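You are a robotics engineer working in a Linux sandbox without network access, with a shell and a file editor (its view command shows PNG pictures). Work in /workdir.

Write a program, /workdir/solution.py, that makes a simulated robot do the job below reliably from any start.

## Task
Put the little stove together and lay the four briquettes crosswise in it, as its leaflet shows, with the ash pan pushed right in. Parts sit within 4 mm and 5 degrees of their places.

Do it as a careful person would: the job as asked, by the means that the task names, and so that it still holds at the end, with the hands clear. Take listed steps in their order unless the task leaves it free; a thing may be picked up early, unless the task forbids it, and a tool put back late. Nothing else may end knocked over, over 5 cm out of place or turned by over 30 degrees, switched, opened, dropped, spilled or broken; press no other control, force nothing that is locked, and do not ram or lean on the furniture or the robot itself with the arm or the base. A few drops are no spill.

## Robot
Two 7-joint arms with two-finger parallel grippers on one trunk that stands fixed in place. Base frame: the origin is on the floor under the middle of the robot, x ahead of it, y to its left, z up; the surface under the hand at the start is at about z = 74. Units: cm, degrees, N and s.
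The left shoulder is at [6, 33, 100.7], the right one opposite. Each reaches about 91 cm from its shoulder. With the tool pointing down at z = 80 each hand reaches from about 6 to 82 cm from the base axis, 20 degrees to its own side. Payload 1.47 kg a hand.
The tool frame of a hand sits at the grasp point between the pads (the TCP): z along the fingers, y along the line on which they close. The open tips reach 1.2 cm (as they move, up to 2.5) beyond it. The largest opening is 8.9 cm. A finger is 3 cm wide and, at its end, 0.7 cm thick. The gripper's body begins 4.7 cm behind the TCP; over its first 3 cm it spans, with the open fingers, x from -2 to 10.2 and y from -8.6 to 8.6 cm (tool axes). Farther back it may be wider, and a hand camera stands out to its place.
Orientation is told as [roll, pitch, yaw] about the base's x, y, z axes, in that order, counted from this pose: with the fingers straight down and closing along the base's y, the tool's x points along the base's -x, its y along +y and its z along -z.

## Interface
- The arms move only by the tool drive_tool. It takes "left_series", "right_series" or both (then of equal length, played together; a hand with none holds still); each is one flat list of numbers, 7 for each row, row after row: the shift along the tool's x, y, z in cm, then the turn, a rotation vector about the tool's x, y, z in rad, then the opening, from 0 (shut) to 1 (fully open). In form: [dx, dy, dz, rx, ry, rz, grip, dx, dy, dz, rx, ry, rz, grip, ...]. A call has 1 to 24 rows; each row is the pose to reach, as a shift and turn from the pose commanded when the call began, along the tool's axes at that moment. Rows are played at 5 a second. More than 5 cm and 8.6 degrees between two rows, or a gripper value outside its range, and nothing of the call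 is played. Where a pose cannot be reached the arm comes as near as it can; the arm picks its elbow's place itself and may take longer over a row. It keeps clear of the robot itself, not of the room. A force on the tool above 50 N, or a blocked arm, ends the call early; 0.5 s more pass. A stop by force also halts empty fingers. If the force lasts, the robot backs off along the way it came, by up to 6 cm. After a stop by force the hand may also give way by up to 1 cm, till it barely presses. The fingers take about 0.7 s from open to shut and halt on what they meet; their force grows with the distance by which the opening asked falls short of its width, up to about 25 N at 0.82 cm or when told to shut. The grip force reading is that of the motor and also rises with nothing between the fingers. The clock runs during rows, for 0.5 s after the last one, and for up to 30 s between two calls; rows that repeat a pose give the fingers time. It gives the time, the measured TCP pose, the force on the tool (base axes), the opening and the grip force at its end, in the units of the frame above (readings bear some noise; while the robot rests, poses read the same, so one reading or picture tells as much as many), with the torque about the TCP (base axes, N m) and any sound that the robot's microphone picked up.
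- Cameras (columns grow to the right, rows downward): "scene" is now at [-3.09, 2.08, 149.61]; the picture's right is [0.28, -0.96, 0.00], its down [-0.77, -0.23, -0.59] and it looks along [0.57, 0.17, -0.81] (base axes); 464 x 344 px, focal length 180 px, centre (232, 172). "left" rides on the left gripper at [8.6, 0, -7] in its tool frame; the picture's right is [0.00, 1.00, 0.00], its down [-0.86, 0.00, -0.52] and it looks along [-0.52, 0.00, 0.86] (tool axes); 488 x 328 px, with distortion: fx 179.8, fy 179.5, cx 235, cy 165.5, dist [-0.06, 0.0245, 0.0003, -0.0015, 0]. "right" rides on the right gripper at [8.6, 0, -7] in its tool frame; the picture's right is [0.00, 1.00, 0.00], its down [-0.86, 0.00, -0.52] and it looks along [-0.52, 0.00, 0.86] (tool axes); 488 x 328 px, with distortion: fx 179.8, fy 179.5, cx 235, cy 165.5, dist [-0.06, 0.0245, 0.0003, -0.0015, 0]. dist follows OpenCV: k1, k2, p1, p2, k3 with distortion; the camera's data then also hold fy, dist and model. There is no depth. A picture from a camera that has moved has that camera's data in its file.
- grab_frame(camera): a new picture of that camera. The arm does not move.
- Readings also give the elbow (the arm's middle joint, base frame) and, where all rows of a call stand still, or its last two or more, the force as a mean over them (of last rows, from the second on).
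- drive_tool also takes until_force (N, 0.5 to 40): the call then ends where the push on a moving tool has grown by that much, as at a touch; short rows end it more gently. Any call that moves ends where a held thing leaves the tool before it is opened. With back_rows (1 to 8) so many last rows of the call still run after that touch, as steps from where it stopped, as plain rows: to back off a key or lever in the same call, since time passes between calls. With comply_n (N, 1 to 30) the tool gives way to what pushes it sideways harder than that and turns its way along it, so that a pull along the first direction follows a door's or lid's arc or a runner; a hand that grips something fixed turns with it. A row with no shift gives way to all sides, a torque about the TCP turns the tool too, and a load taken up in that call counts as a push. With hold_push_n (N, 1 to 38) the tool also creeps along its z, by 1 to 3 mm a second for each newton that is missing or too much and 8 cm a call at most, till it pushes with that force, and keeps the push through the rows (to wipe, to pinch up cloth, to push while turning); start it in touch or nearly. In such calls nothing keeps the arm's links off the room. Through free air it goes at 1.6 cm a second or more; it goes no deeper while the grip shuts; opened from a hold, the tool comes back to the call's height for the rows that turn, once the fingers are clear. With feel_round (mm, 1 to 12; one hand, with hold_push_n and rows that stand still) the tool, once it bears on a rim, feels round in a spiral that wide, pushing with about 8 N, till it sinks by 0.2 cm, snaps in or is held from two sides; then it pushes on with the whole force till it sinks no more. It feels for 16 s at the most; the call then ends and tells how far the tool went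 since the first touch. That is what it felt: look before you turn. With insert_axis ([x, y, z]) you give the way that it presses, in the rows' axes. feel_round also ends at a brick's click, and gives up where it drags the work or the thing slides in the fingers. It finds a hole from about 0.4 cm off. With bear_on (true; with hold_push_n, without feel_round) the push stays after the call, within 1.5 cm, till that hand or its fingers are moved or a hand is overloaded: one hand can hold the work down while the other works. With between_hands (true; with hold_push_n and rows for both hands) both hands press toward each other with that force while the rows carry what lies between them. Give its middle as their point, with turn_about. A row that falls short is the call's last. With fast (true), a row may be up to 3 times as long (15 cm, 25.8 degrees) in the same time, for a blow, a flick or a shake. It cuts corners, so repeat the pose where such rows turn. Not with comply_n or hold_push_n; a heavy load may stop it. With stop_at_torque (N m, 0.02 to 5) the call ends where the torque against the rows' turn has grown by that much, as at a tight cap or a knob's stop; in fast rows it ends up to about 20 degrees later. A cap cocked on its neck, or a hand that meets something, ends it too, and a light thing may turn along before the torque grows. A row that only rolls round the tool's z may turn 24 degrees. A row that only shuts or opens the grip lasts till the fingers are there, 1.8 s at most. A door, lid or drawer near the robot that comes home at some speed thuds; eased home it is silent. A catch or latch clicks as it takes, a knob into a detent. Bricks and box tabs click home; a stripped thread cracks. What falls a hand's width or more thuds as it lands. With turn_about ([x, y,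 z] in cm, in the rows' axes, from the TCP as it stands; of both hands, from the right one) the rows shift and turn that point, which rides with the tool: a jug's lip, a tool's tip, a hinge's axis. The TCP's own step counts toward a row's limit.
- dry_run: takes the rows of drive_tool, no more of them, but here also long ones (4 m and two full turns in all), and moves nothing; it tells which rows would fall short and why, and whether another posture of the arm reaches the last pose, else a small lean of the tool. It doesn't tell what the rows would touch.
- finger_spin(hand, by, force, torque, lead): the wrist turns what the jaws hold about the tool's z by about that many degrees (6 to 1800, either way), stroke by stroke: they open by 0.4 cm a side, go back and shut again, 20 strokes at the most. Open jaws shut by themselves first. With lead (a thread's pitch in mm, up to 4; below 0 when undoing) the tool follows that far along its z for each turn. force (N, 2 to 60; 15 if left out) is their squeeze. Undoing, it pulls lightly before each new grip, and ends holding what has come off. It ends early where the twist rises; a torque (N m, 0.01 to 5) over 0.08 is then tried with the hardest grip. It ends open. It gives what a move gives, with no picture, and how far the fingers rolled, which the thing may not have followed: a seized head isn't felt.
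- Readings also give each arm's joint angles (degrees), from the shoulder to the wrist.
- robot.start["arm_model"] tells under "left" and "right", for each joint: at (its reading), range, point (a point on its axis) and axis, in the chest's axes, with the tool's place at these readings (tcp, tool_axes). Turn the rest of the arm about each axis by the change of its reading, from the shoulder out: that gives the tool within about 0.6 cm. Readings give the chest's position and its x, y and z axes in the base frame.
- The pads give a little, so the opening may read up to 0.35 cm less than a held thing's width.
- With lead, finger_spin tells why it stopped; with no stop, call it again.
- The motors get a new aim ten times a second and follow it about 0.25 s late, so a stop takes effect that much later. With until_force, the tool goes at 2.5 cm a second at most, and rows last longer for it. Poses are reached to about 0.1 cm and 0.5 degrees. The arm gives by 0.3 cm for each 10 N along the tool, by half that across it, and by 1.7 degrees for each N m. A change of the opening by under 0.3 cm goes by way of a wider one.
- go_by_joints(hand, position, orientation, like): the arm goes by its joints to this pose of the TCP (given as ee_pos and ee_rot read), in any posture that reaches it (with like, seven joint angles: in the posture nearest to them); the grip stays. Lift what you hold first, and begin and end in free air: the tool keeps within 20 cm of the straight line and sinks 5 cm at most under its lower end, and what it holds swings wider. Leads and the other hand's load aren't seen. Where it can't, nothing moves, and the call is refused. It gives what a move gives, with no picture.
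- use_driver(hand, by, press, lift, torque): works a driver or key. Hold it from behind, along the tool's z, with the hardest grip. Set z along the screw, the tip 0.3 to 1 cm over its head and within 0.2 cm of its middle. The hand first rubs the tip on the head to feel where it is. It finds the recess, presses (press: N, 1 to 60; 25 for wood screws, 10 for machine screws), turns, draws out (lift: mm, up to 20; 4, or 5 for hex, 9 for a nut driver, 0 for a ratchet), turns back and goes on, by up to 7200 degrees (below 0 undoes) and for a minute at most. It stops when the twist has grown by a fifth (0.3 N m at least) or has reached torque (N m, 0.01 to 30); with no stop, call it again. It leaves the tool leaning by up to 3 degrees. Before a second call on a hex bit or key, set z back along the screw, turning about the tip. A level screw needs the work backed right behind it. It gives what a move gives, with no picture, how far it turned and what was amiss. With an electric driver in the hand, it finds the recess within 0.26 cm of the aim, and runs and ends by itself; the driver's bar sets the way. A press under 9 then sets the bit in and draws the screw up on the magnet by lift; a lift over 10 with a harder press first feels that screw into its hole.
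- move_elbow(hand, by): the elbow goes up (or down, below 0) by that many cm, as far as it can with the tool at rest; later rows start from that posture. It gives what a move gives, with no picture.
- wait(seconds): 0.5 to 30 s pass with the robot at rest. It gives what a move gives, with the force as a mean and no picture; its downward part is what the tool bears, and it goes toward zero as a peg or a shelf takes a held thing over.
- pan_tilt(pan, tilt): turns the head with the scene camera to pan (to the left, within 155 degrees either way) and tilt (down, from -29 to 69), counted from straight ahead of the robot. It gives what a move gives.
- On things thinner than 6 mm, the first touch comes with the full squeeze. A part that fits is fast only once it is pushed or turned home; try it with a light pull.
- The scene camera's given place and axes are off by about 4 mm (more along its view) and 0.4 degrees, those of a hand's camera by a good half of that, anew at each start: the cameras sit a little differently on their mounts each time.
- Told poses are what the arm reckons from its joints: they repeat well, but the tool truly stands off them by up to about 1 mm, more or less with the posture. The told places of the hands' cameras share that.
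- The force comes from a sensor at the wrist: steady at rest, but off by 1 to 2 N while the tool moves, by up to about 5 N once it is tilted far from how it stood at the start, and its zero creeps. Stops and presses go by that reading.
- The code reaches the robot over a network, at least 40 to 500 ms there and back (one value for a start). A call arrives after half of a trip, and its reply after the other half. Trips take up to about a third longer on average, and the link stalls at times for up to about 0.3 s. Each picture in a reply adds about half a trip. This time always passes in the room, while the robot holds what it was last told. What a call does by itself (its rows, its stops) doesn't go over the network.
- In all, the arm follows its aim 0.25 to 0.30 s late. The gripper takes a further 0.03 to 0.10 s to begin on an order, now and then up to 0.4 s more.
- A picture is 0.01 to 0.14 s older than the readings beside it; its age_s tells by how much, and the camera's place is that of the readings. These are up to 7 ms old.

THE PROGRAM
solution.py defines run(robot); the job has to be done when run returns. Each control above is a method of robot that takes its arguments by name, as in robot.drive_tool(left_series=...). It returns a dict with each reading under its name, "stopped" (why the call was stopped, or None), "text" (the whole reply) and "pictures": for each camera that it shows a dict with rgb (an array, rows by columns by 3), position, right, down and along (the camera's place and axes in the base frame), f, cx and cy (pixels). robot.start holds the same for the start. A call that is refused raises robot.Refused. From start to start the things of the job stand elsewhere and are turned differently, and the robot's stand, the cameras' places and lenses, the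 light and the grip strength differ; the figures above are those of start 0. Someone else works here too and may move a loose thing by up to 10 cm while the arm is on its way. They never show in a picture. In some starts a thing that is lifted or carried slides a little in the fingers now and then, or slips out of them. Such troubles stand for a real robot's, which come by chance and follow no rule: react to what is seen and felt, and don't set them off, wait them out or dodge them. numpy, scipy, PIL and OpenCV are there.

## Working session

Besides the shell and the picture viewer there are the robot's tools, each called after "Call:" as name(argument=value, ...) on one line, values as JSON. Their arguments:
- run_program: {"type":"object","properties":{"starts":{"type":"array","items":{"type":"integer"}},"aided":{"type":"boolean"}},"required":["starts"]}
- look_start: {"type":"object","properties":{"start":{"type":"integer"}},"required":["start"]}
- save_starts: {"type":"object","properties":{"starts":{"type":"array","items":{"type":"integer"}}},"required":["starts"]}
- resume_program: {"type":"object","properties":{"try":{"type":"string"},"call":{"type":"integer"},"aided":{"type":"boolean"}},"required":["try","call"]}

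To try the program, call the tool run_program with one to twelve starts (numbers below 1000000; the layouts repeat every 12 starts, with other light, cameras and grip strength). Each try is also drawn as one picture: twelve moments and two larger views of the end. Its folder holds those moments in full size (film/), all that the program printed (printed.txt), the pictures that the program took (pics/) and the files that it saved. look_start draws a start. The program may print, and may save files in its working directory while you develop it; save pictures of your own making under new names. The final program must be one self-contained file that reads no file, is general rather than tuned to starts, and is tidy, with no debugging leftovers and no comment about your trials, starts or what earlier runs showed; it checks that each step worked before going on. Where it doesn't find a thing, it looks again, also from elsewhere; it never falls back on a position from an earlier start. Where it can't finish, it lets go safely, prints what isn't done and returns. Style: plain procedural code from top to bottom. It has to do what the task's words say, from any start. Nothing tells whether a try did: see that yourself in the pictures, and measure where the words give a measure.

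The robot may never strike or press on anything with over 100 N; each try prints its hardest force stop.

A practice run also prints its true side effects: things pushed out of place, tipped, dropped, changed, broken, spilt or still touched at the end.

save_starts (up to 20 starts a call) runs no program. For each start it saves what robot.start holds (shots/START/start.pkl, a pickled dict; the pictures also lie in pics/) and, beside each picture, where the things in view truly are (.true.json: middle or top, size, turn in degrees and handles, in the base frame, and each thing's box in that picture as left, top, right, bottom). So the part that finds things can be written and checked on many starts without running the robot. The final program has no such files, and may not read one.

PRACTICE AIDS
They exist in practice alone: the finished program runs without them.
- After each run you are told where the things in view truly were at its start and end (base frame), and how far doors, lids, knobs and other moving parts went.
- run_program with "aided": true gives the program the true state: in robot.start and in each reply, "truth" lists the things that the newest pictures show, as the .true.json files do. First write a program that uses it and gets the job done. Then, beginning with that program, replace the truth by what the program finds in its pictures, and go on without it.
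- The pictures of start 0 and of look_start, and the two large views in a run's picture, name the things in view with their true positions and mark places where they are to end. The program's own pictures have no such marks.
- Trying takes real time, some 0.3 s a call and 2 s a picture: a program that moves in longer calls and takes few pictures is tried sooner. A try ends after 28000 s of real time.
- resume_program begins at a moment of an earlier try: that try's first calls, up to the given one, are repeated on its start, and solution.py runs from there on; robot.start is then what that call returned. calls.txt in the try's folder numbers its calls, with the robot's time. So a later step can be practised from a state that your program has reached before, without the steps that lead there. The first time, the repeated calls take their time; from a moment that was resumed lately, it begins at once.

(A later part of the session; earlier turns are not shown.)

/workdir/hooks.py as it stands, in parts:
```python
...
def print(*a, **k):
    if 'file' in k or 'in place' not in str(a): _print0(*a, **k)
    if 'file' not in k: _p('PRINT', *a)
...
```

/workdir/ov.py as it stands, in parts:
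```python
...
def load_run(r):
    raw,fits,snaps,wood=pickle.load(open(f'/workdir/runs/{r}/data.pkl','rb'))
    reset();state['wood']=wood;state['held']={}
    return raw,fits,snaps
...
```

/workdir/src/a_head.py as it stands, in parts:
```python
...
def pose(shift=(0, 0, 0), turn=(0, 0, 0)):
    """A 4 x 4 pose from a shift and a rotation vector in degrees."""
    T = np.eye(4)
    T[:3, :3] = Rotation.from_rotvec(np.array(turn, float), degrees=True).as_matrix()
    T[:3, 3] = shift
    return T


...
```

```bash
cd /workdir && cat src/f_job.py
```

```text
# ---------------------------------------------------------------- getting about

def go(hand, *poses, **options):
    """A move that nothing should stop."""
    stopped = move(hand, *poses, **options)
    if stopped:
        raise Trouble(f"the {hand} hand was stopped: {stopped}")


def aloft(hand, T):
    """The pose, raised until hand and load pass over everything."""
    points = skin(hand_boxes(4.0), 9)
    if hand in state["held"]:
        part = state["held"][hand]
        points = np.concatenate([points, placed(inv(part["grip"]), skin(SHAPES[part["kind"]], 20))])
    for _ in range(3):
        T = raised(T, max(TABLE + OVERHEAD - placed(in_reach(hand, T), points)[:, 2].min(), 0))
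    return in_reach(hand, T)


def rise(hand):
    now = state["aim"][hand]
    top = aloft(hand, now)
    steps = [in_reach(hand, raised(now, height)) for height in np.arange(3, top[2, 3] - now[2, 3] - 1, 3)]
    if top[2, 3] > now[2, 3] + 0.5:
        go(hand, *steps, top, step=3.2)


def park(hand):
    """Takes a hand out of the other's way, and its arm back to the elbow-up posture."""
    if hand not in state["parked"]:
        spot, yaw = [36, 55 * SIDE[hand], 106], wrap(180 + 36 * SIDE[hand])
        rise(hand)
        if hand in state["used"]:
            go(hand, flat(*spot, yaw) @ DOWN, step=4.6)
        call("go_by_joints", hand=hand, position=spot, orientation=[0, 0, yaw], like=[-36, -20, 0, 120, 0, 80, 0])
        state["aim"][hand] = flat(*spot, yaw) @ DOWN
        note_tool(hand, read_tool(hand), 0)
        state["parked"].add(hand)


def travel(hand, T, width=None):
    """Brings the tool over the pose, clear of all that stands on the bench."""
    park(HANDS[1 - HANDS.index(hand)])
    state["parked"].discard(hand)
    state["used"].add(hand)
    rise(hand)
    go(hand, aloft(hand, T), step=3.2 if hand in state["held"] else 4.6, width=width)


def look_at(hand, point, distance, roll, pitch=20):
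    T = flat(0, 0, 0, bearing(hand, point) + 180 + roll) @ pose(turn=(0, pitch, 0)) @ DOWN
    T[:3, 3] = point - placed(T, CAMERA[:3, 3] + distance * np.array([-0.34, 0, 0.94]))
    travel(hand, T, None if hand in state["held"] else FULL_OPENING)
    return look(hand)


# ---------------------------------------------------------------- looking round

# Spots on the bench to look at, for the left hand, and the wrist's roll: a first round and a second.
ROUNDS = [[(42, 22, -60), (68, 31, 0), (62, 6, 60)], [(40, 4, 30), (50, 42, 50), (70, 16, -50)]]


def survey():
    """Finds the frame and all loose parts. Returns the kinds that it could not find."""
    views, missing = [], ["frame"]
    for spots in ROUNDS:
        for hand in sorted(HANDS, key=lambda hand: hand in state["parked"]):
            own = [look_at(hand, np.array([x, SIDE[hand] * y + 3, TABLE]), 36, SIDE[hand] * roll)
                   for x, y, roll in spots]
            if hand not in state["wood"]:
                learn_wood(hand, own)
            views += own
        first = not parts
        if find_frame(views):
            if first:
                calibrate(views)
            missing = find_loose_parts(views)
            map_clutter(views)
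            if not missing:
                break
    return missing


def calibrate(views):
    """Measures how the cameras sit on their mounts, from close looks at the frame from all sides."""
    for hand in sorted(HANDS, key=lambda hand: hand in state["parked"]):
        views = views + [look_at(hand, placed(frame_pose(), (0, 0, 6)), 24, roll, pitch)
                         for roll, pitch in ((-115, 10), (-60, -10), (0, 15), (60, -10), (115, 10))]
    F = frame_pose()
    for _ in range(2):
        F, share = fit("frame", F, views, on_table(0.2, 1), calibrate=True)
    set_frame(F)


def measure_frame(views):
    F, share = fit("frame", frame_pose(), views, np.array([0.3, 0.3, 0.08, 0.15, 0.15, 1.5]), things(parts[0]))
    if share < 0.45:
        raise Trouble("the frame is not where it was")
    set_frame(F)


def measure_loose(part, views):
    """Measures a part that lies loose; the last picture alone has to bear it out."""
    T, share = fit(part["kind"], part["pose"], views, on_table(0.4, 3), things(part))
    if min(share, fit(part["kind"], T, views[-1:], on_table(0.03, 0.2), things(part))[1]) < 0.45:
        raise Trouble(f"the {part['kind']} is not where it was")
    part["pose"] = T


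def corners(kind):
    return skin(SHAPES[kind], 30)


def apart(kind, A, B):
    """How far a part's corners are apart in two poses."""
    return norm(placed(A, corners(kind)) - placed(B, corners(kind)), axis=1).max()


def measure_held(hand, view, afresh=False):
    """Measures how the part sits in the fingers, in which it may have slid."""
    part, tool = state["held"][hand], tool_pose(hand)
    kind, others, start = part["kind"], things(part), tool @ inv(part["taken"])
    if kind == "briquette":
        dark = [(bounds(p["kind"]), p["pose"]) for p in parts if p is not part and LOOKS[p["kind"]][0] == "dark"]
        view = {**view, "clear": view["clear"] * uncovered(view, dark)}
    T, share = fit(kind, start, [view], np.array([0.5, 0.08, 0.4, 0.7, 4, 0.7]), others, about=tool)
    if afresh or apart(kind, T, start) > 0.6:
        part["taken"], start = inv(T) @ tool, T
    T, share = fit(kind, start, [view], np.array([0.1, 0.06, 0.08, 0.5, 0.4, 0.5]), others, about=tool)
    part.update(pose=T, grip=inv(T) @ tool)


# ---------------------------------------------------------------- taking and putting

# Heights over its place at which a part is lined up, how closely, and how far it then has to drop freely
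LEVELS = {"grate": ((9.9, 0.1, 8.7), (1.2, 0.08, 0.8)), "briquette": ((1.2, 0.12, 0.6),), "pot rest": ((2.1, 0.08, 1.6),),
          "narrow tile": ((9.2, 0.07, 1.8),), "wide tile": ((9.2, 0.07, 1.8),)}
NUDGES = [(0, 0), (0, 0), (0.1, 0), (-0.1, 0), (0, 0.12), (0, -0.12), (0.2, 0), (-0.2, 0)]


def take(part, hand, pick, grip):
    kind = part["kind"]
    _, width, wide, _, _ = GRIPS[kind]
    travel(hand, backed_off(part["pose"] @ pick, 4.5), wide)
    views = [look(hand)]
    measure_loose(part, views)
    go(hand, backed_off(part["pose"] @ pick, 4.5), step=3, until_force=8)
    measure_loose(part, views + [look(hand)])
    go(hand, backed_off(part["pose"] @ pick, 3.5), part["pose"] @ pick, step=1, until_force=6)
    set_grip(hand, 0)
    if abs(opening(hand) - width) > 0.5:
        raise Trouble(f"the fingers missed the {kind}")
    part.update(grip=grip, taken=grip, home=part["pose"])
    state["held"][hand] = part
    body = placed(part["pose"], corners(kind))
    back = max(body[:, 0].max() + 0.8 - SHELF_EDGE, 0) * (body[:, 2].max() < TABLE + 4.2)
    go(hand, *[pose(shift) @ state["aim"][hand] for shift in ((0, 0, 0.4), (-back, 0, 0.5), (-back, 0, 3))], step=1)
    rise(hand)
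    measure_held(hand, look(hand))


def misfit(part, goal):
    """How far the part's lower corners are from where they would be at the goal, seen from above."""
    foot = corners(part["kind"])
    foot = foot[foot[:, 2] < 1.2]
    return abs(placed(inv(goal) @ part["pose"], foot) - foot)[:, :2].max()


def line_up(hand, seat, closely, afresh=False):
    """Brings the held part to a pose in the frame, measuring both in the same picture."""
    part = state["held"][hand]
    for _ in range(4):
        go(hand, frame_pose() @ seat @ part["grip"], step=1, until_force=5)
        view = look(hand)
        measure_held(hand, view, afresh)
        measure_frame([view])
        if misfit(part, frame_pose() @ seat) < closely:
            break


def release(hand):
    part = state["held"].pop(hand)
    set_grip(hand, GRIPS[part["kind"]][1] + 0.7)
    go(hand, backed_off(state["aim"][hand], 4.5), step=1.5)


def sink(hand, goal, force):
    """Lowers the held part straight to the goal's height, or until it bears. Returns the height left."""
    part = state["held"][hand]
    stopped = move(hand, raised(state["aim"][hand], goal[2, 3] - part["pose"][2, 3]), step=0.3, until_force=force)
    if stopped and opening(hand) < GRIPS[part["kind"]][1] - 0.5:
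        raise Trouble(f"the {part['kind']} slipped out of the fingers")
    return part["pose"][2, 3] - goal[2, 3]


def has_swung(hand):
    """Whether the held part has caught at one end and swung round in the fingers."""
    part = state["held"][hand]
    view = look(hand)
    T, share = fit(part["kind"], part["pose"], [view], np.array([0.1, 0.08, 0.1, 0.7, 6, 0.7]), things(part),
                   about=tool_pose(hand) @ pose((0, 0, 1.7)))
    return gap(T, part["pose"])[1] > 3


def lower_in(hand, seat):
    part = state["held"][hand]
    kind = part["kind"]
    travel(hand, frame_pose() @ seat @ part["grip"])
    view = look(hand)
    measure_held(hand, view)
    measure_frame([view])
    for height, closely, drop in LEVELS[kind]:
        for attempt, nudge in enumerate(NUDGES):
            line_up(hand, seat @ pose((*nudge, height)), closely, attempt > 0)
            over = state["aim"][hand]
            if sink(hand, frame_pose() @ raised(seat, height - drop), 3) < 0.25 and not ("tile" in kind and has_swung(hand)):
                break
            go(hand, over, step=1)
        else:
            raise Trouble(f"the {kind} catches on its way down")
    if "tile" in kind:
        sink(hand, frame_pose() @ raised(seat, 0.5), 8)
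    if sink(hand, frame_pose() @ raised(seat, -0.4), 3) > 0.8:
        raise Trouble(f"the {kind} does not go down into its place")


def slide_in(hand, seat):
    part = state["held"][hand]
    start = seat @ pose((-PAN_RUN, 0, 0))
    travel(hand, frame_pose() @ start @ part["grip"])
    for height in (3, 0.4, 0.4):
        measure_held(hand, look(hand))
        go(hand, frame_pose() @ raised(start, height) @ part["grip"], step=1, until_force=5)
    move(hand, frame_pose() @ raised(seat @ pose((-3, 0, 0)), 0.4) @ part["grip"], step=0.5, until_force=4)
    line_up(hand, raised(seat @ pose((-3, 0, 0)), 0.3), 0.2)
    move(hand, frame_pose() @ raised(seat @ pose((0.3, 0, 0)), 0.1) @ part["grip"], step=0.2, until_force=3)


def build_in(kind, seat):
    """Fetches a part of this kind and puts it in its place."""
    options = [(best_grasp(part, frame_pose() @ seat, True), part) for part in parts
               if part["kind"] == kind and not part["built"]]
    if not options:
        raise Trouble(f"no {kind} is in sight")
    grasp, part = min(options, key=lambda option: option[0][0])
    if grasp[0] >= 100:
        raise Trouble(f"no hand can bring the {kind} to its place")
    hand = grasp[1]
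    take(part, *grasp[1:])
    seat = seat @ flat(0, 0, 0, best_goal(hand, part, part["grip"], frame_pose() @ seat, True)[1])
    (slide_in if kind == "pan" else lower_in)(hand, seat)
    release(hand)
    view = look(hand)
    measure_frame([view])
    spread = np.array([0.05 if kind == "briquette" else 0.3, 0.3, 0.1, 1, 1, 2])
    part["pose"], share = fit(kind, part["pose"], [view], spread, things(part))
    part["built"] = True
    print(kind, "in place within %.2f cm and %.1f degrees" % gap(part["pose"], frame_pose() @ seat))


def put_down(hand, spot):
    part = state["held"][hand]
    travel(hand, spot @ part["grip"])
    measure_held(hand, look(hand))
    go(hand, raised(spot, 9 if "tile" in part["kind"] else 4) @ part["grip"], step=2)
    move(hand, raised(spot, -0.3) @ part["grip"], step=0.4, until_force=3)
    release(hand)


def let_go():
    """Puts what a hand still holds back where it came from."""
    for hand, part in list(state["held"].items()):
        if opening(hand) < GRIPS[part["kind"]][1] - 0.5:
            del state["held"][hand]
        else:
            put_down(hand, part["home"])


def set_aside(part, spot):
    grasp = best_grasp(part, spot, False)
    if grasp[0] >= 100:
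        raise Trouble(f"no hand can take the {part['kind']} out of the way")
    hand = grasp[1]
    take(part, *grasp[1:])
    put_down(hand, spot @ flat(0, 0, 0, best_goal(hand, part, part["grip"], spot, False)[1]))


# ---------------------------------------------------------------- moving the frame

def pull_frame(post, pull):
    """Takes the frame by a post and draws it over the bench."""
    position, heading = level(frame_pose())
    path = [lifted(*drawn(position, heading, post, pull * s)) for s in np.linspace(0.001, 1, 9)]
    corner, options = np.sign([post.real, post.imag, 1]), []
    for hand, yaw, lean in itertools.product(HANDS, (0, 90, 180, 270), (0, -8, 8)):
        site = corner * ((7.3, 5.7, 9.0) if yaw % 180 else (6.5, 6.5, 9.0))
        grip = pose(site, (0, 0, yaw)) @ pose(turn=(0, lean, 0)) @ DOWN @ pose((0, 0, -tip_reach(2.6)))
        askew = abs(np.sin(np.angle(heading * 1j / pull) + np.radians(yaw)))
        cost = max(strain(hand, raised(F @ grip, 4)) for F in path) + 3 * askew + abs(lean) / 2
        options.append((cost + crowding(path[0] @ grip, 5.0, things()), hand, grip))
    cost, hand, grip = min(options, key=lambda option: option[0])
    if cost >= 100:
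        raise Trouble("no hand can take hold of the frame")
    travel(hand, frame_pose() @ grip, 5.0)
    measure_frame([look(hand)])
    go(hand, raised(frame_pose() @ grip, 5), frame_pose() @ grip, step=1, until_force=6)
    set_grip(hand, 0)
    position, heading = level(frame_pose())
    path = [lifted(*drawn(position, heading, post, pull * s)) @ grip for s in np.linspace(0, 1, int(abs(pull)) + 2)[1:]]
    move(hand, *path, step=1.3)
    set_frame(tool_pose(hand) @ inv(grip))
    set_frame(lifted(*level(frame_pose())))
    set_grip(hand, 5.0)
    go(hand, raised(state["aim"][hand], 7), step=2)
    rise(hand)
    F, share = fit("frame", frame_pose(), [look(hand)], on_table(1, 5), things(parts[0]))
    set_frame(F)


def make_room(step):
    """Sees to it that the hands reach the places to come, and that the pan has a free run."""
    needed = PLACES[step:] if step else PLACES[:1]
    for _ in range(6):
        position, heading = level(frame_pose())
        if beyond_reach(position, heading, needed) < 1 and (step or not in_pans_way(obstacle_map()[0], position, heading)):
            return
        pulls, blockers = plan_frame(needed, PLACES[step:])
        if blockers:
            set_aside(blockers[0], free_spot(blockers[0], pulls))
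        elif pulls:
            pull_frame(*pulls[0])
        else:
            return
        survey()


def run(robot):
    state.update(robot=robot, reading=robot.start, grip={hand: 1.0 for hand in HANDS}, held={}, parked=set(), used=set(),
                 mount={hand: np.eye(4) for hand in HANDS}, wood={}, rack=[])
    state["tool"] = {hand: read_tool(hand) for hand in HANDS}
    state["aim"] = dict(state["tool"])
    parts.clear()
    for hand in HANDS:
        park(hand)
    survey()
    troubles = 0
    for step, (kind, seat) in enumerate(PLACES):
        while True:
            try:
                if step < 2:
                    make_room(step)
                build_in(kind, seat)
                break
            except Trouble as trouble:
                print("TROUBLE", kind, trouble)
                troubles += 1
                let_go()
                missing = survey()
                if missing or troubles > 2:
                    print("missing", missing)
                    return
    for hand in HANDS:
        park(hand)
```

```bash
cd /workdir; ls runs | tail -30; ls runs/013_start0; grep -n "PRINT" runs/013_start*/log.txt | grep -v "in place" | cut -c1-160; cat ov.py crop.py dev.py
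```

```text
008_start3
008_start4
008_start5
008_start6
008_start7
008_start8
008_start9
009_start0
009_start7
009_start8
010_start0
010_start7
010_start8
011_start7
012_start0
012_start10
012_start4
012_start8
013_start0
013_start1
013_start10
013_start11
013_start2
013_start3
013_start4
013_start5
013_start6
013_start7
013_start8
013_start9
calls.txt
data.pkl
film
film.png
log.txt
pics
printed.txt
solution.py
runs/013_start0/log.txt:657: 714.6 PRINT TROUBLE pot rest the frame is not where it was
runs/013_start0/log.txt:718: 795.8 PRINT TROUBLE pot rest the frame is not where it was
runs/013_start0/log.txt:789: 884.5 PRINT TROUBLE pot rest the frame is not where it was
runs/013_start0/log.txt:821: 947.0 PRINT missing ['pot rest']
runs/013_start10/log.txt:593: 605.1 PRINT TROUBLE pot rest the pot rest is not where it was
runs/013_start11/log.txt:227: 401.4 PRINT TROUBLE grate the left hand was stopped: stopped in row 5 (left hand): the held thing left the tool; the commanded pos
runs/013_start11/log.txt:447: 619.1 PRINT TROUBLE briquette the briquette does not go down into its place
runs/013_start11/log.txt:732: 854.0 PRINT TROUBLE wide tile the wide tile does not go down into its place
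runs/013_start11/log.txt:762: 900.3 PRINT missing []
runs/013_start2/log.txt:526: 493.5 PRINT TROUBLE narrow tile the narrow tile does not go down into its place
runs/013_start2/log.txt:761: 690.1 PRINT TROUBLE pot rest the pot rest does not go down into its place
runs/013_start3/log.txt:373: 415.8 PRINT TROUBLE briquette the briquette does not go down into its place
runs/013_start3/log.txt:415: 475.7 PRINT TROUBLE briquette the briquette is not where it was
runs/013_start3/log.txt:447: 524.8 PRINT TROUBLE briquette the briquette is not where it was
runs/013_start3/log.txt:466: 551.4 PRINT missing []
runs/013_start4/log.txt:568: 595.1 PRINT TROUBLE wide tile the wide tile does not go down into its place
runs/013_start6/log.txt:621: 710.1 PRINT TROUBLE narrow tile the narrow tile catches on its way down
runs/013_start6/log.txt:915: 983.1 PRINT TROUBLE pot rest the frame is not where it was
runs/013_start6/log.txt:947:1046.5 PRINT missing ['pot rest']
runs/013_start7/log.txt:632: 617.5 PRINT TROUBLE pot rest the pot rest is not where it was
# usage: ov.py run out cols scale fitid...   draws fits;  vN draws a bare view
from dev import *
import sys
def load_run(r):
    raw,fits,snaps,wood=pickle.load(open(f'/workdir/runs/{r}/data.pkl','rb'))
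    reset();state['wood']=wood;state['held']={}
    return raw,fits,snaps
def V(raw,i):
    v=view_of(*raw[i][:3]);v['id']=i;return v
def sheet(ims,cols,out):
    H,W=ims[0].shape[:2];M=np.zeros((H*((len(ims)+cols-1)//cols),W*cols,3),np.uint8)
    for i,im in enumerate(ims): M[i//cols*H:i//cols*H+H,i%cols*W:i%cols*W+W]=im
    cv2.imwrite(out,M)
if __name__=='__main__':
    raw,fits,snaps=load_run(sys.argv[1]);ims=[];s=float(sys.argv[3])
    for a in sys.argv[4:]:
        if a[0]=='v': im=draw(V(raw,int(a[1:])),[],s=s);t=a
        else:
            ff=[fits[int(b)] for b in a.split('+')];f=ff[0];state['mount']=f['mount'];v=V(raw,f['ids'][-1])
            im=cv2.resize((255*(v['image'].clip(0,255)/255)**.7).astype(np.uint8)[...,::-1],None,fx=s,fy=s,interpolation=cv2.INTER_CUBIC)
            for g,c in zip(ff,((0,255,0),(0,255,255),(255,0,255),(0,0,255))):
                P,D,S=visible_edges(g['kind'],g['R'],v,g['others'])
                if len(P):
                    for p in pixels(v,placed(inv(camera(v))@g['R'],P)): cv2.circle(im,tuple(np.round((p+.5)*s-.5).astype(int).tolist()),1 if s>2 else 0,c,-1)
            im=cv2.rotate(im,cv2.ROTATE_180);t=a+' '+' '.join('%.2f'%g['share'] for g in ff)
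        im=np.ascontiguousarray(im);cv2.putText(im,t,(5,18),0,0.6,(0,255,255),2);ims.append(im)
    sheet(ims,int(sys.argv[2]),'/workdir/pics/m.png')
# crop.py run cols scale x0 y0 x1 y1 fits...   (crop in rotated picture px)
import sys,subprocess,cv2,numpy as np
run,cols,s=sys.argv[1],int(sys.argv[2]),float(sys.argv[3]);x0,y0,x1,y1=[int(float(a)*s) for a in sys.argv[4:8]];F=sys.argv[8:]
subprocess.run(['python','ov.py',run,'1',str(s)]+F);M=cv2.imread('pics/m.png');H=M.shape[0]//len(F)
ims=[M[i*H:(i+1)*H][y0:y1,x0:x1].copy() for i in range(len(F))]
for im,f in zip(ims,F): cv2.putText(im,f,(5,18),0,0.6,(0,255,255),2)
while len(ims)%cols: ims.append(0*ims[0])
cv2.imwrite('pics/m.png',np.vstack([np.hstack(ims[i:i+cols]) for i in range(0,len(ims),cols)]))
import json,pickle,glob,os,time
for f in sorted(glob.glob('/workdir/src/[a-z]_*.py')): exec(compile(open(f).read(),f,'exec'))
def from_truth(t):
    n=t['name'];x,y,z=t['centre'];a=t['yaw'];z0=t['foot_top_z'][0]
    if n=='stove frame': return 'frame',flat(x,y,z0,a)@pose((0,1.75,0))
    if n=='ash pan': return 'pan',flat(x,y,z0,a+90)@pose((-4.1,0,0))
    if n=='pot rest': return 'pot rest',flat(x,y,z0,a+90)@pose((0,-2.03,0))
    k={'grate':'grate','test briquette':'briquette','narrow clay tile':'narrow tile','wide clay tile':'wide tile'}.get(n)
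    if k: return k,flat(x,y,z0,a)
def truth(s):
    T={}
    for c in ['scene','left','right']:
        for t in json.load(open(f'/workdir/shots/{s%12}/pics/000_{c}.true.json'))['things']: T[(t['name'],tuple(t['centre']))]=t
    return [r for r in map(from_truth,T.values()) if r]
def raw_survey(s): return pickle.load(open(f'/workdir/runs/008_start{s or 12}/survey.pkl','rb'))
def reset(): parts.clear();state.update(mount={h:np.eye(4) for h in HANDS},wood={},rack=[])
def survey_views(s):
    reset();V=[view_of(h,c,r[h+'_opening']) for h,c,r in raw_survey(s)]
    for h in HANDS: learn_wood(h,[v for v in V if v['hand']==h])
    return V
def sym_err(k,A,B):
    out=[]
    for f in ((0,) if k in('frame','pan','pot rest') else (0,180)):
        D=inv(B)@A@pose(turn=(0,0,f));out.append((abs(yaw_of(D)),D[:3,3],yaw_of(D)))
    o=min(out,key=lambda a:a[0]);return np.r_[o[1],o[2]]
def draw(view,things,others=(),s=2,crop=None):
    im=cv2.resize((255*(view['image'].clip(0,255)/255)**.7).astype(np.uint8)[...,::-1],None,fx=s,fy=s,interpolation=cv2.INTER_CUBIC)
    im[cv2.resize(cv2.morphologyEx(view['clear'],cv2.MORPH_GRADIENT,np.ones((2,2))),None,fx=s,fy=s)>0.7]=(255,0,255)
    for k,T in things:
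        P,D,S=visible_edges(k,T,view,[o for o in others if o[1] is not T])
        if len(P)==0: continue
        for p,o in zip(pixels(view,placed(inv(camera(view))@T,P)),S.all(1)): cv2.circle(im,tuple(np.round((p+.5)*s-.5).astype(int).tolist()),1 if s>2 else 0,(0,255,255) if o else (0,255,0),-1)
    return cv2.rotate(im,cv2.ROTATE_180)
def load_world(s):
    st,pp=pickle.load(open(f'/workdir/pics/world{s}.pkl','rb'));state.update(st);parts[:]=pp
def world_map(extra=()):
    im=np.dstack([255-state['clutter']*12-40*(state['clutter']>0)]*3).clip(0,255).astype(np.uint8)
    for p in parts: im[footprint(p['kind'],p['pose'])==0]=(255,100,0) if p['kind']=='frame' else (0,160,0)
    for k,T,c in extra:
        f=footprint(k,T);im[(f>0)&(f<0.5)]=c
    return im[::-1,::-1]
```

View /workdir/start0/pics/000_scene.png

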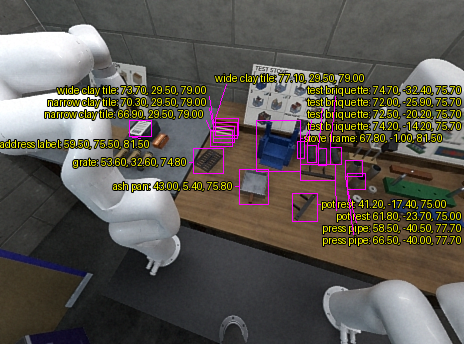

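```bash
cd /workdir && cat > ln.sh <<'EOF'
#!/bin/bash
# ln.sh run from to
sed -n "$2,$3p" /workdir/runs/$1/log.txt | grep -v " look \|File\|~~" | sed -e 's/  */ /g' -e "s/{'until_force': \([0-9.]*\)}/uf\1/" -e 's/\[ /[/g' -e 's/ \]/]/g' -e 's/the force on the tool changed.*/FORCE/' -e 's/; the commanded pose.*//' -e 's/ T \[[^]]*\]//' -e 's/ drive / /' -e 's/measure_//' -e 's/ [0-9.]*s$//' -e 's/ J \[[^]]*\]//' | cut -c1-200
EOF
chmod +x ln.sh; echo "--- 2 narrow"; ./ln.sh 013_start2 500 527; echo "--- 2 rest"; ./ln.sh 013_start2 735 762; echo "--- 4 wide";  ./ln.sh 013_start4 545 569
```

```text
--- 2 narrow
 481.9 #248 l 1 uf5 [47.37 17.73 97.14] [0.3 0.2 -135.7] F [0.5 -0.7 -2.7] op 1.19 
 481.9 fit145 held narrow tile share 0.84 moved [0. -0. 0.] [0. -0.02 -0.01] ERR [0.08 0.04 -0.07] 0.6 tilt 0.4/0
 481.9 fit146 held narrow tile share 0.84 moved [0. 0. 0.] [0. -0. -0.] ERR [0.08 0.04 -0.07] 0.6 tilt 0.4/0
 481.9 fit147 frame frame share 0.74 moved [0.01 -0. 0.01] [-0. -0.01 -0.04] ERR [0.06 0.04 0.04] -0.3 tilt 0.3/0
 481.9 misfit 0.08 [0.08 -0.01 0.02] [-0.12 -0.06 -0.09]
 483.1 #250 l 1 uf5 [47.37 17.73 97.14] [0.3 0.2 -135.7] F [0.4 -0.7 -2.8] op 1.19 
 483.1 fit148 held narrow tile share 0.82 moved [-0. 0. -0.] [0. 0.02 0.01] ERR [0.09 0.04 -0.07] 0.7 tilt 0.4/0
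 483.1 fit149 held narrow tile share 0.84 moved [0. -0. 0.] [-0. -0. -0.01] ERR [0.09 0.04 -0.07] 0.7 tilt 0.4/0
 483.1 fit150 frame frame share 0.74 moved [-0. 0. 0.] [0. -0.01 0.01] ERR [0.06 0.04 0.04] -0.3 tilt 0.3/0
 483.1 misfit 0.08 [0.08 -0.02 0.02] [-0.12 -0.04 -0.1]
 484.3 #252 l 1 uf5 [47.28 17.73 97.07] [0.3 0.2 -135.7] F [0.5 -0.9 -2.6] op 1.19 
 484.3 fit151 held narrow tile share 0.85 moved [0. -0. 0.] [-0.01 -0.11 0.] ERR [0.02 0.01 -0.03] 0.6 tilt 0.5/0
 484.3 fit152 held narrow tile share 0.85 moved [0. -0. 0.] [-0. 0. 0.] ERR [0.02 0.01 -0.03] 0.6 tilt 0.5/0
 484.3 fit153 frame frame share 0.70 moved [0.01 0. -0.] [-0. 0.02 -0.] ERR [0.07 0.04 0.04] -0.3 tilt 0.3/0
 484.3 misfit 0.03 [-0.01 0.02 -0.04] [-0.12 -0.14 -0.1]
 484.3 >> sink left 3
 486.5 #254 l 6 uf3 [47.3 17.66 95.32] [0.1 0.5 -135.5] F [0.9 -0.9 -2.6] op 1.19 
 486.5 fit154 has_swung narrow tile share 0.78 moved [0.01 0.01 -0.] [-0.01 0.1 0.01] ERR [0. 0.02 -0.07] -0.2 tilt 0.5/0
 486.5 >> sink left 8
 492.3 #256 l 24 uf8 [47.32 17.67 88.49] [0.2 0.3 -135.3] F [4.1 -3.2 -1.4] op 1.19 
 492.3 >> sink left 3
 493.5 #257 l 4 uf3 [47.28 17.63 88.34] [0. 0.4 -135.4] F [1.5 -2.8 -3.7] op 1.19 stopped in row 3 (left hand): FORCE
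 493.5 PRINT TROUBLE narrow tile the narrow tile does not go down into its place
 493.5 >> let_go
--- 2 rest
 681.9 fit214 held pot rest share 0.85 moved [-0.08 0.01 -0.05] [0. 0.16 0.03] ERR [0.06 0.02 0.24] 0.0 tilt 0.7/1
 681.9 fit215 held pot rest share 0.84 moved [-0.05 0. -0.02] [-0.02 0.06 0.03] ERR [0.09 0.01 0.27] 0.0 tilt 0.8/1
 681.9 fit216 frame frame share 0.72 moved [-0.04 -0. 0.] [-0.03 -0.01 0.05] ERR [0.01 0.03 0.06] -0.2 tilt 0.2/0
 681.9 >> line_up right False
 683.8 #362 r 2 uf5 [58.35 6.79 92.4] [0.3 0.1 -135.4] F [-0.1 0.3 -2.2] op 1.81 
 683.8 fit217 held pot rest share 0.85 moved [-0.05 0.01 -0.02] [0.06 0.02 -0.] ERR [0.06 0.02 0.23] -0.5 tilt 0.2/0
 683.8 fit218 held pot rest share 0.85 moved [-0.04 0. -0.01] [0.03 -0.01 0.] ERR [0.07 0.02 0.24] -0.5 tilt 0.3/0
 683.8 fit219 frame frame share 0.72 moved [-0.01 -0.03 0.] [-0.08 0.02 -0.01] ERR [0.01 -0. 0.07] -0.2 tilt 0.1/0
 683.8 misfit 0.12 [0.06 -0.08 0.01] [-0.18 -0.05 -0.28]
 685.1 #364 r 1 uf5 [58.34 6.82 92.43] [0.2 0.1 -135.4] F [0.1 0.1 -2.8] op 1.81 
 685.1 fit220 held pot rest share 0.85 moved [-0.05 0.01 -0.02] [0.04 0.01 0.01] ERR [0.07 0.04 0.24] -0.5 tilt 0.2/0
 685.1 fit221 held pot rest share 0.85 moved [-0.04 0. -0.02] [0.01 -0.01 0.01] ERR [0.07 0.04 0.25] -0.5 tilt 0.3/0
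 685.1 fit222 frame frame share 0.73 moved [-0.01 -0. 0.] [-0.06 0. 0.03] ERR [-0. -0.01 0.07] -0.2 tilt 0.1/0
 685.1 misfit 0.10 [0.06 -0.06 0.02] [-0.17 -0.12 -0.29]
 686.4 #366 r 1 uf5 [58.27 6.83 92.33] [0. -0.3 -134.9] F [0.3 0. -2.7] op 1.81 
 686.4 fit223 held pot rest share 0.85 moved [-0.05 0.01 -0.03] [0.07 0.01 0.01] ERR [0.05 0.05 0.28] 0.1 tilt 0.3/0
 686.4 fit224 held pot rest share 0.86 moved [-0.04 0. -0.02] [0.02 -0.01 0.02] ERR [0.05 0.04 0.29] 0.1 tilt 0.3/0
 686.4 fit225 frame frame share 0.78 moved [-0.03 -0.01 0.] [-0.02 0. 0.02] ERR [-0.03 -0.01 0.07] -0.1 tilt 0.1/0
 686.4 misfit 0.06 [-0.04 -0.01 -0.05] [0.11 0.27 0.21]
 686.4 >> sink right 3
 688.8 #368 r 6 uf3 [58.32 6.83 91.01] [0. -0.3 -134.9] F [0.8 0. -2.7] op 1.81 stopped in row 6 (right hand): FORCE
 688.8 >> sink right 3
 690.1 #369 r 4 uf3 [58.29 6.82 90.78] [0.2 -0.1 -135.1] F [2.1 0.2 -3.4] op 1.81 stopped in row 3 (right hand): FORCE
 690.1 PRINT TROUBLE pot rest the pot rest does not go down into its place
 690.1 >> let_go
--- 4 wide
 581.5 fit155 held wide tile share 0.82 moved [-0.07 0.04 -0.01] [0.03 0.04 -0.08] ERR [-0.04 0.05 -0.08] 0.2 tilt 0.3/0
 581.5 fit156 frame frame share 0.59 moved [0.01 -0.03 0.01] [0.03 0.03 -0.07] ERR [-0.04 0.11 0.04] 0.1 tilt 0.2/0
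 581.5 misfit 0.10 [-0. -0.09 -0.] [-0.13 0.14 0.08]
 583.0 #273 l 1 uf5 [53.25 2.1 97.35] [-0.3 5.1 105.3] F [0.1 -0.2 -2.4] op 1.2 
 583.0 fit157 held wide tile share 0.87 moved [-0.06 0.04 -0.1] [0.04 -0.03 -0.06] ERR [-0.03 0.05 -0.15] 0.2 tilt 0.3/0
 583.0 fit158 held wide tile share 0.84 moved [-0.07 0.04 -0.01] [0.03 0.03 -0.05] ERR [-0.03 0.05 -0.05] 0.2 tilt 0.3/0
 583.0 fit159 frame frame share 0.61 moved [-0. -0.01 0.01] [0.02 0.03 0.08] ERR [-0.04 0.1 0.05] 0.1 tilt 0.2/0
 583.0 misfit 0.10 [0. -0.1 0.02] [-0.12 0.17 0.03]
 584.5 #275 l 1 uf5 [53.15 2.08 97.35] [-0.3 5.1 105.3] F [0. -0.1 -2.4] op 1.2 
 584.5 fit160 held wide tile share 0.86 moved [-0.06 0.04 -0.11] [0.04 -0.04 -0.09] ERR [-0.12 0.08 -0.15] 0.1 tilt 0.3/0
 584.5 fit161 held wide tile share 0.82 moved [-0.07 0.04 -0.01] [0.03 0.02 -0.07] ERR [-0.11 0.08 -0.05] 0.2 tilt 0.3/0
 584.5 fit162 frame frame share 0.59 moved [-0.03 0.03 -0.02] [0.02 0.04 -0.02] ERR [-0.07 0.12 0.03] 0.1 tilt 0.2/0
 584.5 misfit 0.02 [0. 0.01 0.05] [-0.07 0.19 0.03]
 584.5 >> sink left 3
 587.1 #277 l 7 uf3 [53.14 2.07 95.38] [-0.1 4.8 105.3] F [0. 0. -2.5] op 1.2 
 587.1 fit163 has_swung wide tile share 0.82 moved [0.03 0.01 -0.01] [-0.02 -0.26 -0.03] ERR [-0.07 0.01 -0.03] 0.2 tilt 0.5/0
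 587.1 >> sink left 8
 593.8 #279 l 23 uf8 [53.11 2.11 88.64] [-0.2 4.8 105.3] F [1.2 0.3 -3.] op 1.2 
 593.8 >> sink left 3
 595.1 #280 l 4 uf3 [53.15 2. 88.57] [-0.1 4.8 105.3] F [1.5 0.1 -2.8] op 1.2 stopped in row 2 (left hand): FORCE
 595.1 PRINT TROUBLE wide tile the wide tile does not go down into its place
 595.1 >> let_go
```

```bash
cd /workdir && grep -h "stopped in row" runs/013_start2/log.txt | tail -8 | cut -c1-330; echo; echo "--- 3 briq"; ./ln.sh 013_start3 345 374; echo "--- 11 briq"; ./ln.sh 013_start11 425 448;  echo "--- 11 wide"; ./ln.sh 013_start11 720 733
```

```text
 575.4 #298 drive l 3 {'until_force': 3} [47.46 17.75 88.02] [   0.4   -0.2 -135.2] F [ 0.3 -0.8 -2.7] T [0.12 0.04 0.  ] op 1.19 J [ 26 131  65] stopped in row 3 (left hand): the force on the tool changed by as much as was asked; the commanded pose now lies on the row's line, as far along as the tool got 
 611.4 #321 drive l 3 {'until_force': 3} [57.62 17.09 88.22] [ -0.4   5.2 135.2] F [ 0.3 -0.6 -2.7] T [0.07 0.04 0.01] op 1.19 J [ 34 113 -21] stopped in row 3 (left hand): the force on the tool changed by as much as was asked; the commanded pose now lies on the row's line, as far along as the tool got 
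 649.1 #344 drive l 4 {'until_force': 3} [47.93  7.51 88.36] [  0.   15.3 134.5] F [ 0.3 -0.4 -2.3] T [ 0.06  0.05 -0.02] op 1.19 J [ 25 135 -20] stopped in row 4 (left hand): the force on the tool changed by as much as was asked; the commanded pose now lies on the row's line, as far along as the tool got 
 688.8 #368 drive r 6 {'until_force': 3} [58.32  6.83 91.01] [   0.    -0.3 -134.9] F [ 0.8  0.  -2.7] T [-0.02 -0.02 -0.03] op 1.81 J [10 67 -4] stopped in row 6 (right hand): the force on the tool changed by as much as was asked; the commanded pose now lies on the row's line, as far along as the tool got 
 690.1 #369 drive r 4 {'until_force': 3} [58.29  6.82 90.78] [   0.2   -0.1 -135.1] F [ 2.1  0.2 -3.4] T [ 0.06  0.1  -0.03] op 1.81 J [10 68 -4] stopped in row 3 (right hand): the force on the tool changed by as much as was asked; the commanded pose now lies on the row's line, as far along as the tool got 
 700.3 #374 drive r 11 {'until_force': 3} [34.94  0.8  76.8 ] [  0.    0.1 -37.9] F [ 0.4  0.3 -2.9] T [-0.01  0.03  0.  ] op 1.81 J [ 23 134 -83] stopped in row 11 (right hand): the force on the tool changed by as much as was asked; the commanded pose now lies on the row's line, as far along as the tool got 
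 771.6 #408 drive r 3 {'until_force': 3} [58.29  6.84 90.36] [   0.4    0.  -135.3] F [ 0.6 -0.2 -2.4] T [-0.01  0.08  0.  ] op 1.81 J [10 68 -4] stopped in row 3 (right hand): the force on the tool changed by as much as was asked; the commanded pose now lies on the row's line, as far along as the tool got 
 801.7 #428 drive r 3 {'until_force': 3} [47.36 17.81 90.37] [   0.2    0.1 -135. ] F [ 0.2 -0.7 -2.2] T [0.12 0.02 0.  ] op 1.81 J [15 69 11] stopped in row 3 (right hand): the force on the tool changed by as much as was asked; the commanded pose now lies on the row's line, as far along as the tool got 

--- 3 briq
 402.2 #185 r 6 [73.56 -20.67 81.05] [-0.1 20.1 -177.] F [-0.1 -0.3 -0.2] op 3.48 
 404.0 #186 r 5 [73.59 -20.62 95.49] [-0.1 20.1 -177.] F [-0.1 -0.4 0.2] op 3.48 
 404.0 fit90 held briquette share 0.80 moved [0.05 0. 0.19] [0.02 -0.53 -0.16] ERR [-0.18 0.04 0.23] -0.1 tilt 0.7/0
 404.0 fit91 held briquette share 0.76 moved [0.01 -0.01 0.03] [-0.01 0.02 -0.07] ERR [-0.22 0.02 0.07] -0.0 tilt 0.2/0
 404.0 >> lower_in right 
 407.4 #188 r 13 [50.58 13.22 95.23] [0.1 19.7 -155.7] F [0.1 0.1 -0.1] op 3.48 
 407.4 fit92 held briquette share 0.74 moved [0.57 0.01 0.54] [0.02 1.41 -0.05] ERR [0.39 0.08 0.63] 0.4 tilt 1.8/1
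 407.4 fit93 held briquette share 0.74 moved [0.02 0. 0.02] [0. 0.01 -0.02] ERR [0.41 0.08 0.65] 0.4 tilt 1.8/1
 407.4 fit94 frame frame share 0.90 moved [-0.04 -0.02 0.04] [0.01 -0.07 0.05] ERR [-0.17 -0.25 0.1] 0.4 tilt 0.2/0
 407.4 >> line_up right False
 411.6 #190 r 9 uf5 [49.65 13.09 87.26] [0. 21.1 -155.5] F [0.1 -0.1 -0.1] op 3.48 
 411.6 fit95 held briquette share 0.69 moved [-0.05 0. 0.] [0.01 0.11 -0.02] ERR [0.34 0.02 0.66] 0.4 tilt 0.5/1
 411.6 fit96 held briquette share 0.70 moved [-0.02 0. 0.01] [0.01 0.02 -0.02] ERR [0.37 0.02 0.67] 0.4 tilt 0.4/1
 411.6 fit97 frame frame share 0.91 moved [0.09 0.01 -0.02] [0.03 -0.04 -0.04] ERR [-0.08 -0.23 0.09] 0.4 tilt 0.2/0
 411.6 misfit 0.18 [-0.08 0.18 0.08] [0.03 0.2 0.04]
 412.8 #192 r 1 uf5 [49.81 13.01 87.19] [0. 21.1 -155.5] F [-0.1 -0.3 0.] op 3.48 
 412.8 fit98 held briquette share 0.69 moved [-0.05 0. 0.01] [0.01 0.13 -0.02] ERR [0.37 0.05 0.63] 0.4 tilt 0.5/1
 412.8 fit99 held briquette share 0.70 moved [-0.02 0. 0.01] [0. 0.02 -0.01] ERR [0.4 0.04 0.63] 0.4 tilt 0.4/1
 412.8 fit100 frame frame share 0.92 moved [-0.01 0. -0.01] [0.02 -0.02 -0.] ERR [-0.09 -0.23 0.07] 0.4 tilt 0.1/0
 412.8 misfit 0.06 [0. 0.06 0.06] [0.07 0.22 0.04]
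 412.8 >> sink right 3
 414.7 #194 r 3 uf3 [49.77 13.02 86.61] [0.1 21.5 -155.5] F [-0.2 -0.2 0.5] op 3.48 stopped in row 3 (right hand): FORCE
 414.7 >> sink right 3
 415.8 #195 r 4 uf3 [49.78 13.03 86.6] [0.1 21.5 -155.5] F [-0.3 -0.2 1.] op 3.48 stopped in row 3 (right hand): FORCE
 415.8 PRINT TROUBLE briquette the briquette does not go down into its place
 415.8 >> let_go
--- 11 briq
 607.4 #259 r 5 [72.17 -16.06 80.94] [0.2 9.8 -179.] F [0.3 0. -0.5] op 3.49 
 609.2 #260 r 5 [72.16 -16.13 95.21] [0.2 9.7 -179.] F [0.2 -0.2 -0.4] op 3.49 
 609.2 fit89 held briquette share 0.89 moved [0.13 -0. -0.19] [-0.01 -2.2 0.02] ERR [0.14 -0.05 0.33] -0.0 tilt 2.1/1
 609.2 fit90 held briquette share 0.68 moved [0.04 0.01 -0.01] [0.02 -0.05 -0.02] ERR [0.06 -0.03 0.51] -0.0 tilt 0.2/1
 609.2 >> lower_in right 
 612.0 #262 r 8 [59.51 3.54 95.29] [0.2 9.9 -150.8] F [0.4 -0.4 -0.6] op 3.49 
 612.0 fit91 held briquette share 0.70 moved [0.29 -0.01 -0.13] [-0.04 -1.62 0.04] ERR [0.3 -0.09 0.33] 0.1 tilt 1.6/1
 612.0 fit92 held briquette share 0.27 moved [0. 0.01 -0.01] [0.02 -0.01 -0.05] ERR [0.02 -0.06 0.46] 0.0 tilt 0.2/1
 612.0 fit93 frame frame share 0.89 moved [0.03 -0.02 -0.01] [-0.11 0.05 0.04] ERR [0.05 0.02 0.] 0.2 tilt 0.1/0
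 612.0 >> line_up right False
 616.3 #264 r 8 uf5 [59.57 3.57 87.53] [0.2 9.9 -150.9] F [0.3 -0.1 0.] op 3.49 
 616.3 fit94 held briquette share 0.70 moved [0.29 0.01 -0.09] [0.02 -1.27 -0.05] ERR [0.28 -0.03 0.42] 0.0 tilt 1.2/1
 616.3 fit95 held briquette share 0.42 moved [0. 0.02 -0.01] [0.03 -0.01 -0.07] ERR [-0. -0.02 0.51] 0.0 tilt 0.2/1
 616.3 fit96 frame frame share 0.90 moved [-0.02 0.01 0.03] [-0.02 0.1 -0.05] ERR [0.03 0.04 0.03] 0.1 tilt 0.0/0
 616.3 misfit 0.04 [0.01 -0.03 -0.02] [-0.17 0.02 -0.09]
 616.3 >> sink right 3
 617.9 #266 r 2 uf3 [59.59 3.53 86.96] [0.2 9.9 -150.9] F [0.3 -0.5 0.1] op 3.49 
 617.9 >> sink right 3
 619.1 #267 r 4 uf3 [59.59 3.56 86.84] [0.2 9.8 -150.9] F [0.5 -0.4 0.8] op 3.49 stopped in row 3 (right hand): FORCE
 619.1 PRINT TROUBLE briquette the briquette does not go down into its place
 619.1 >> let_go
--- 11 wide
 844.8 fit181 held wide tile share 0.83 moved [-0.02 -0.05 -0.07] [-0.05 0.4 -0.13] ERR [0.17 -0.07 -0.09] 0.2 tilt 0.4/0
 844.8 fit182 held wide tile share 0.82 moved [0.02 -0.04 -0.] [-0.04 -0. -0.13] ERR [0.13 -0.08 -0.03] 0.2 tilt 0.2/0
 844.8 fit183 frame frame share 0.72 moved [0.01 -0.02 -0.01] [0.03 -0.03 -0.04] ERR [-0.05 0.06 0.07] 0.3 tilt 0.1/0
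 844.8 misfit 0.03 [0.03 0.02 -0.01] [0.04 0.01 -0.07]
 844.8 >> sink left 3
 847.1 #397 l 6 uf3 [64.18 9.56 95.72] [-0.1 15. 119.3] F [-0.6 -0.5 -2.2] op 1.21 
 847.1 fit184 has_swung wide tile share 0.80 moved [-0.17 -0.01 0.] [0.01 1.32 -0.02] ERR [0.27 -0.05 -0.03] 0.2 tilt 1.3/0
 847.1 >> sink left 8
 852.8 #399 l 23 uf8 [64.22 9.54 88.84] [-0.1 15. 119.3] F [-0.8 -0.5 -2.2] op 1.21 
 852.8 >> sink left 3
 854.0 #400 l 3 uf3 [64.22 9.54 88.79] [-0.1 14.9 119.3] F [-0.6 -0.4 -1.8] op 1.21 stopped in row 3 (left hand): FORCE
 854.0 PRINT TROUBLE wide tile the wide tile does not go down into its place
 854.0 >> let_go
```

```bash
cd /workdir && cat runs/013_start1/printed.txt | head -20; tail -3 runs/013_start1/calls.txt; ls runs/013_start1/pics | head -5; ls runs/013_start1/pics | wc -l; ls runs/013_start1/film; du -sh runs; df -h /workdir | tail -1
cat > t15.py <<'EOF'
# true grip over time for each held episode; and final truth vs places
from ov import *
def tr_list(t):
    t=t['things'] if isinstance(t,dict) else t
    return t
for r in sys.argv[1:]:
    raw,fits,snaps=load_run(r)
    L=tr_list(raw[-1][3])
    last={}
    print(r,len(raw))
    print([ (t['name'],t['centre'],t['yaw'],t['tilt'],t['foot_top_z']) for t in L][:3]); print(L[0].keys())
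    break
EOF
OMP_NUM_THREADS=1 python t15.py 013_start1
```

```text
321 611.2 s grab_frame
322 615.4 s drive_tool
323 616.9 s go_by_joints
000_left.json
000_left.png
000_right.json
000_right.png
000_scene.json
218
00_0s.png
01_27s.png
02_58s.png
03_83s.png
04_131s.png
05_168s.png
06_207s.png
07_271s.png
08_337s.png
09_420s.png
10_517s.png
11_617s.png
1.8G	runs
/dev/vda        252G  3.2G   78G   4% /
013_start1 106
[('stove frame', [48.8, 12.1, 81.5], -55.0, 0, [74.0, 89.1]), ('ash pan', [47.2, 11.0, 76.3], -55.0, 0, [74.5, 78.1]), ('grate', [50.4, 13.1, 79.2], -55.0, 0, [78.4, 80.1])]
dict_keys(['name', 'centre', 'size', 'yaw', 'tilt', 'foot_top_z'])
```

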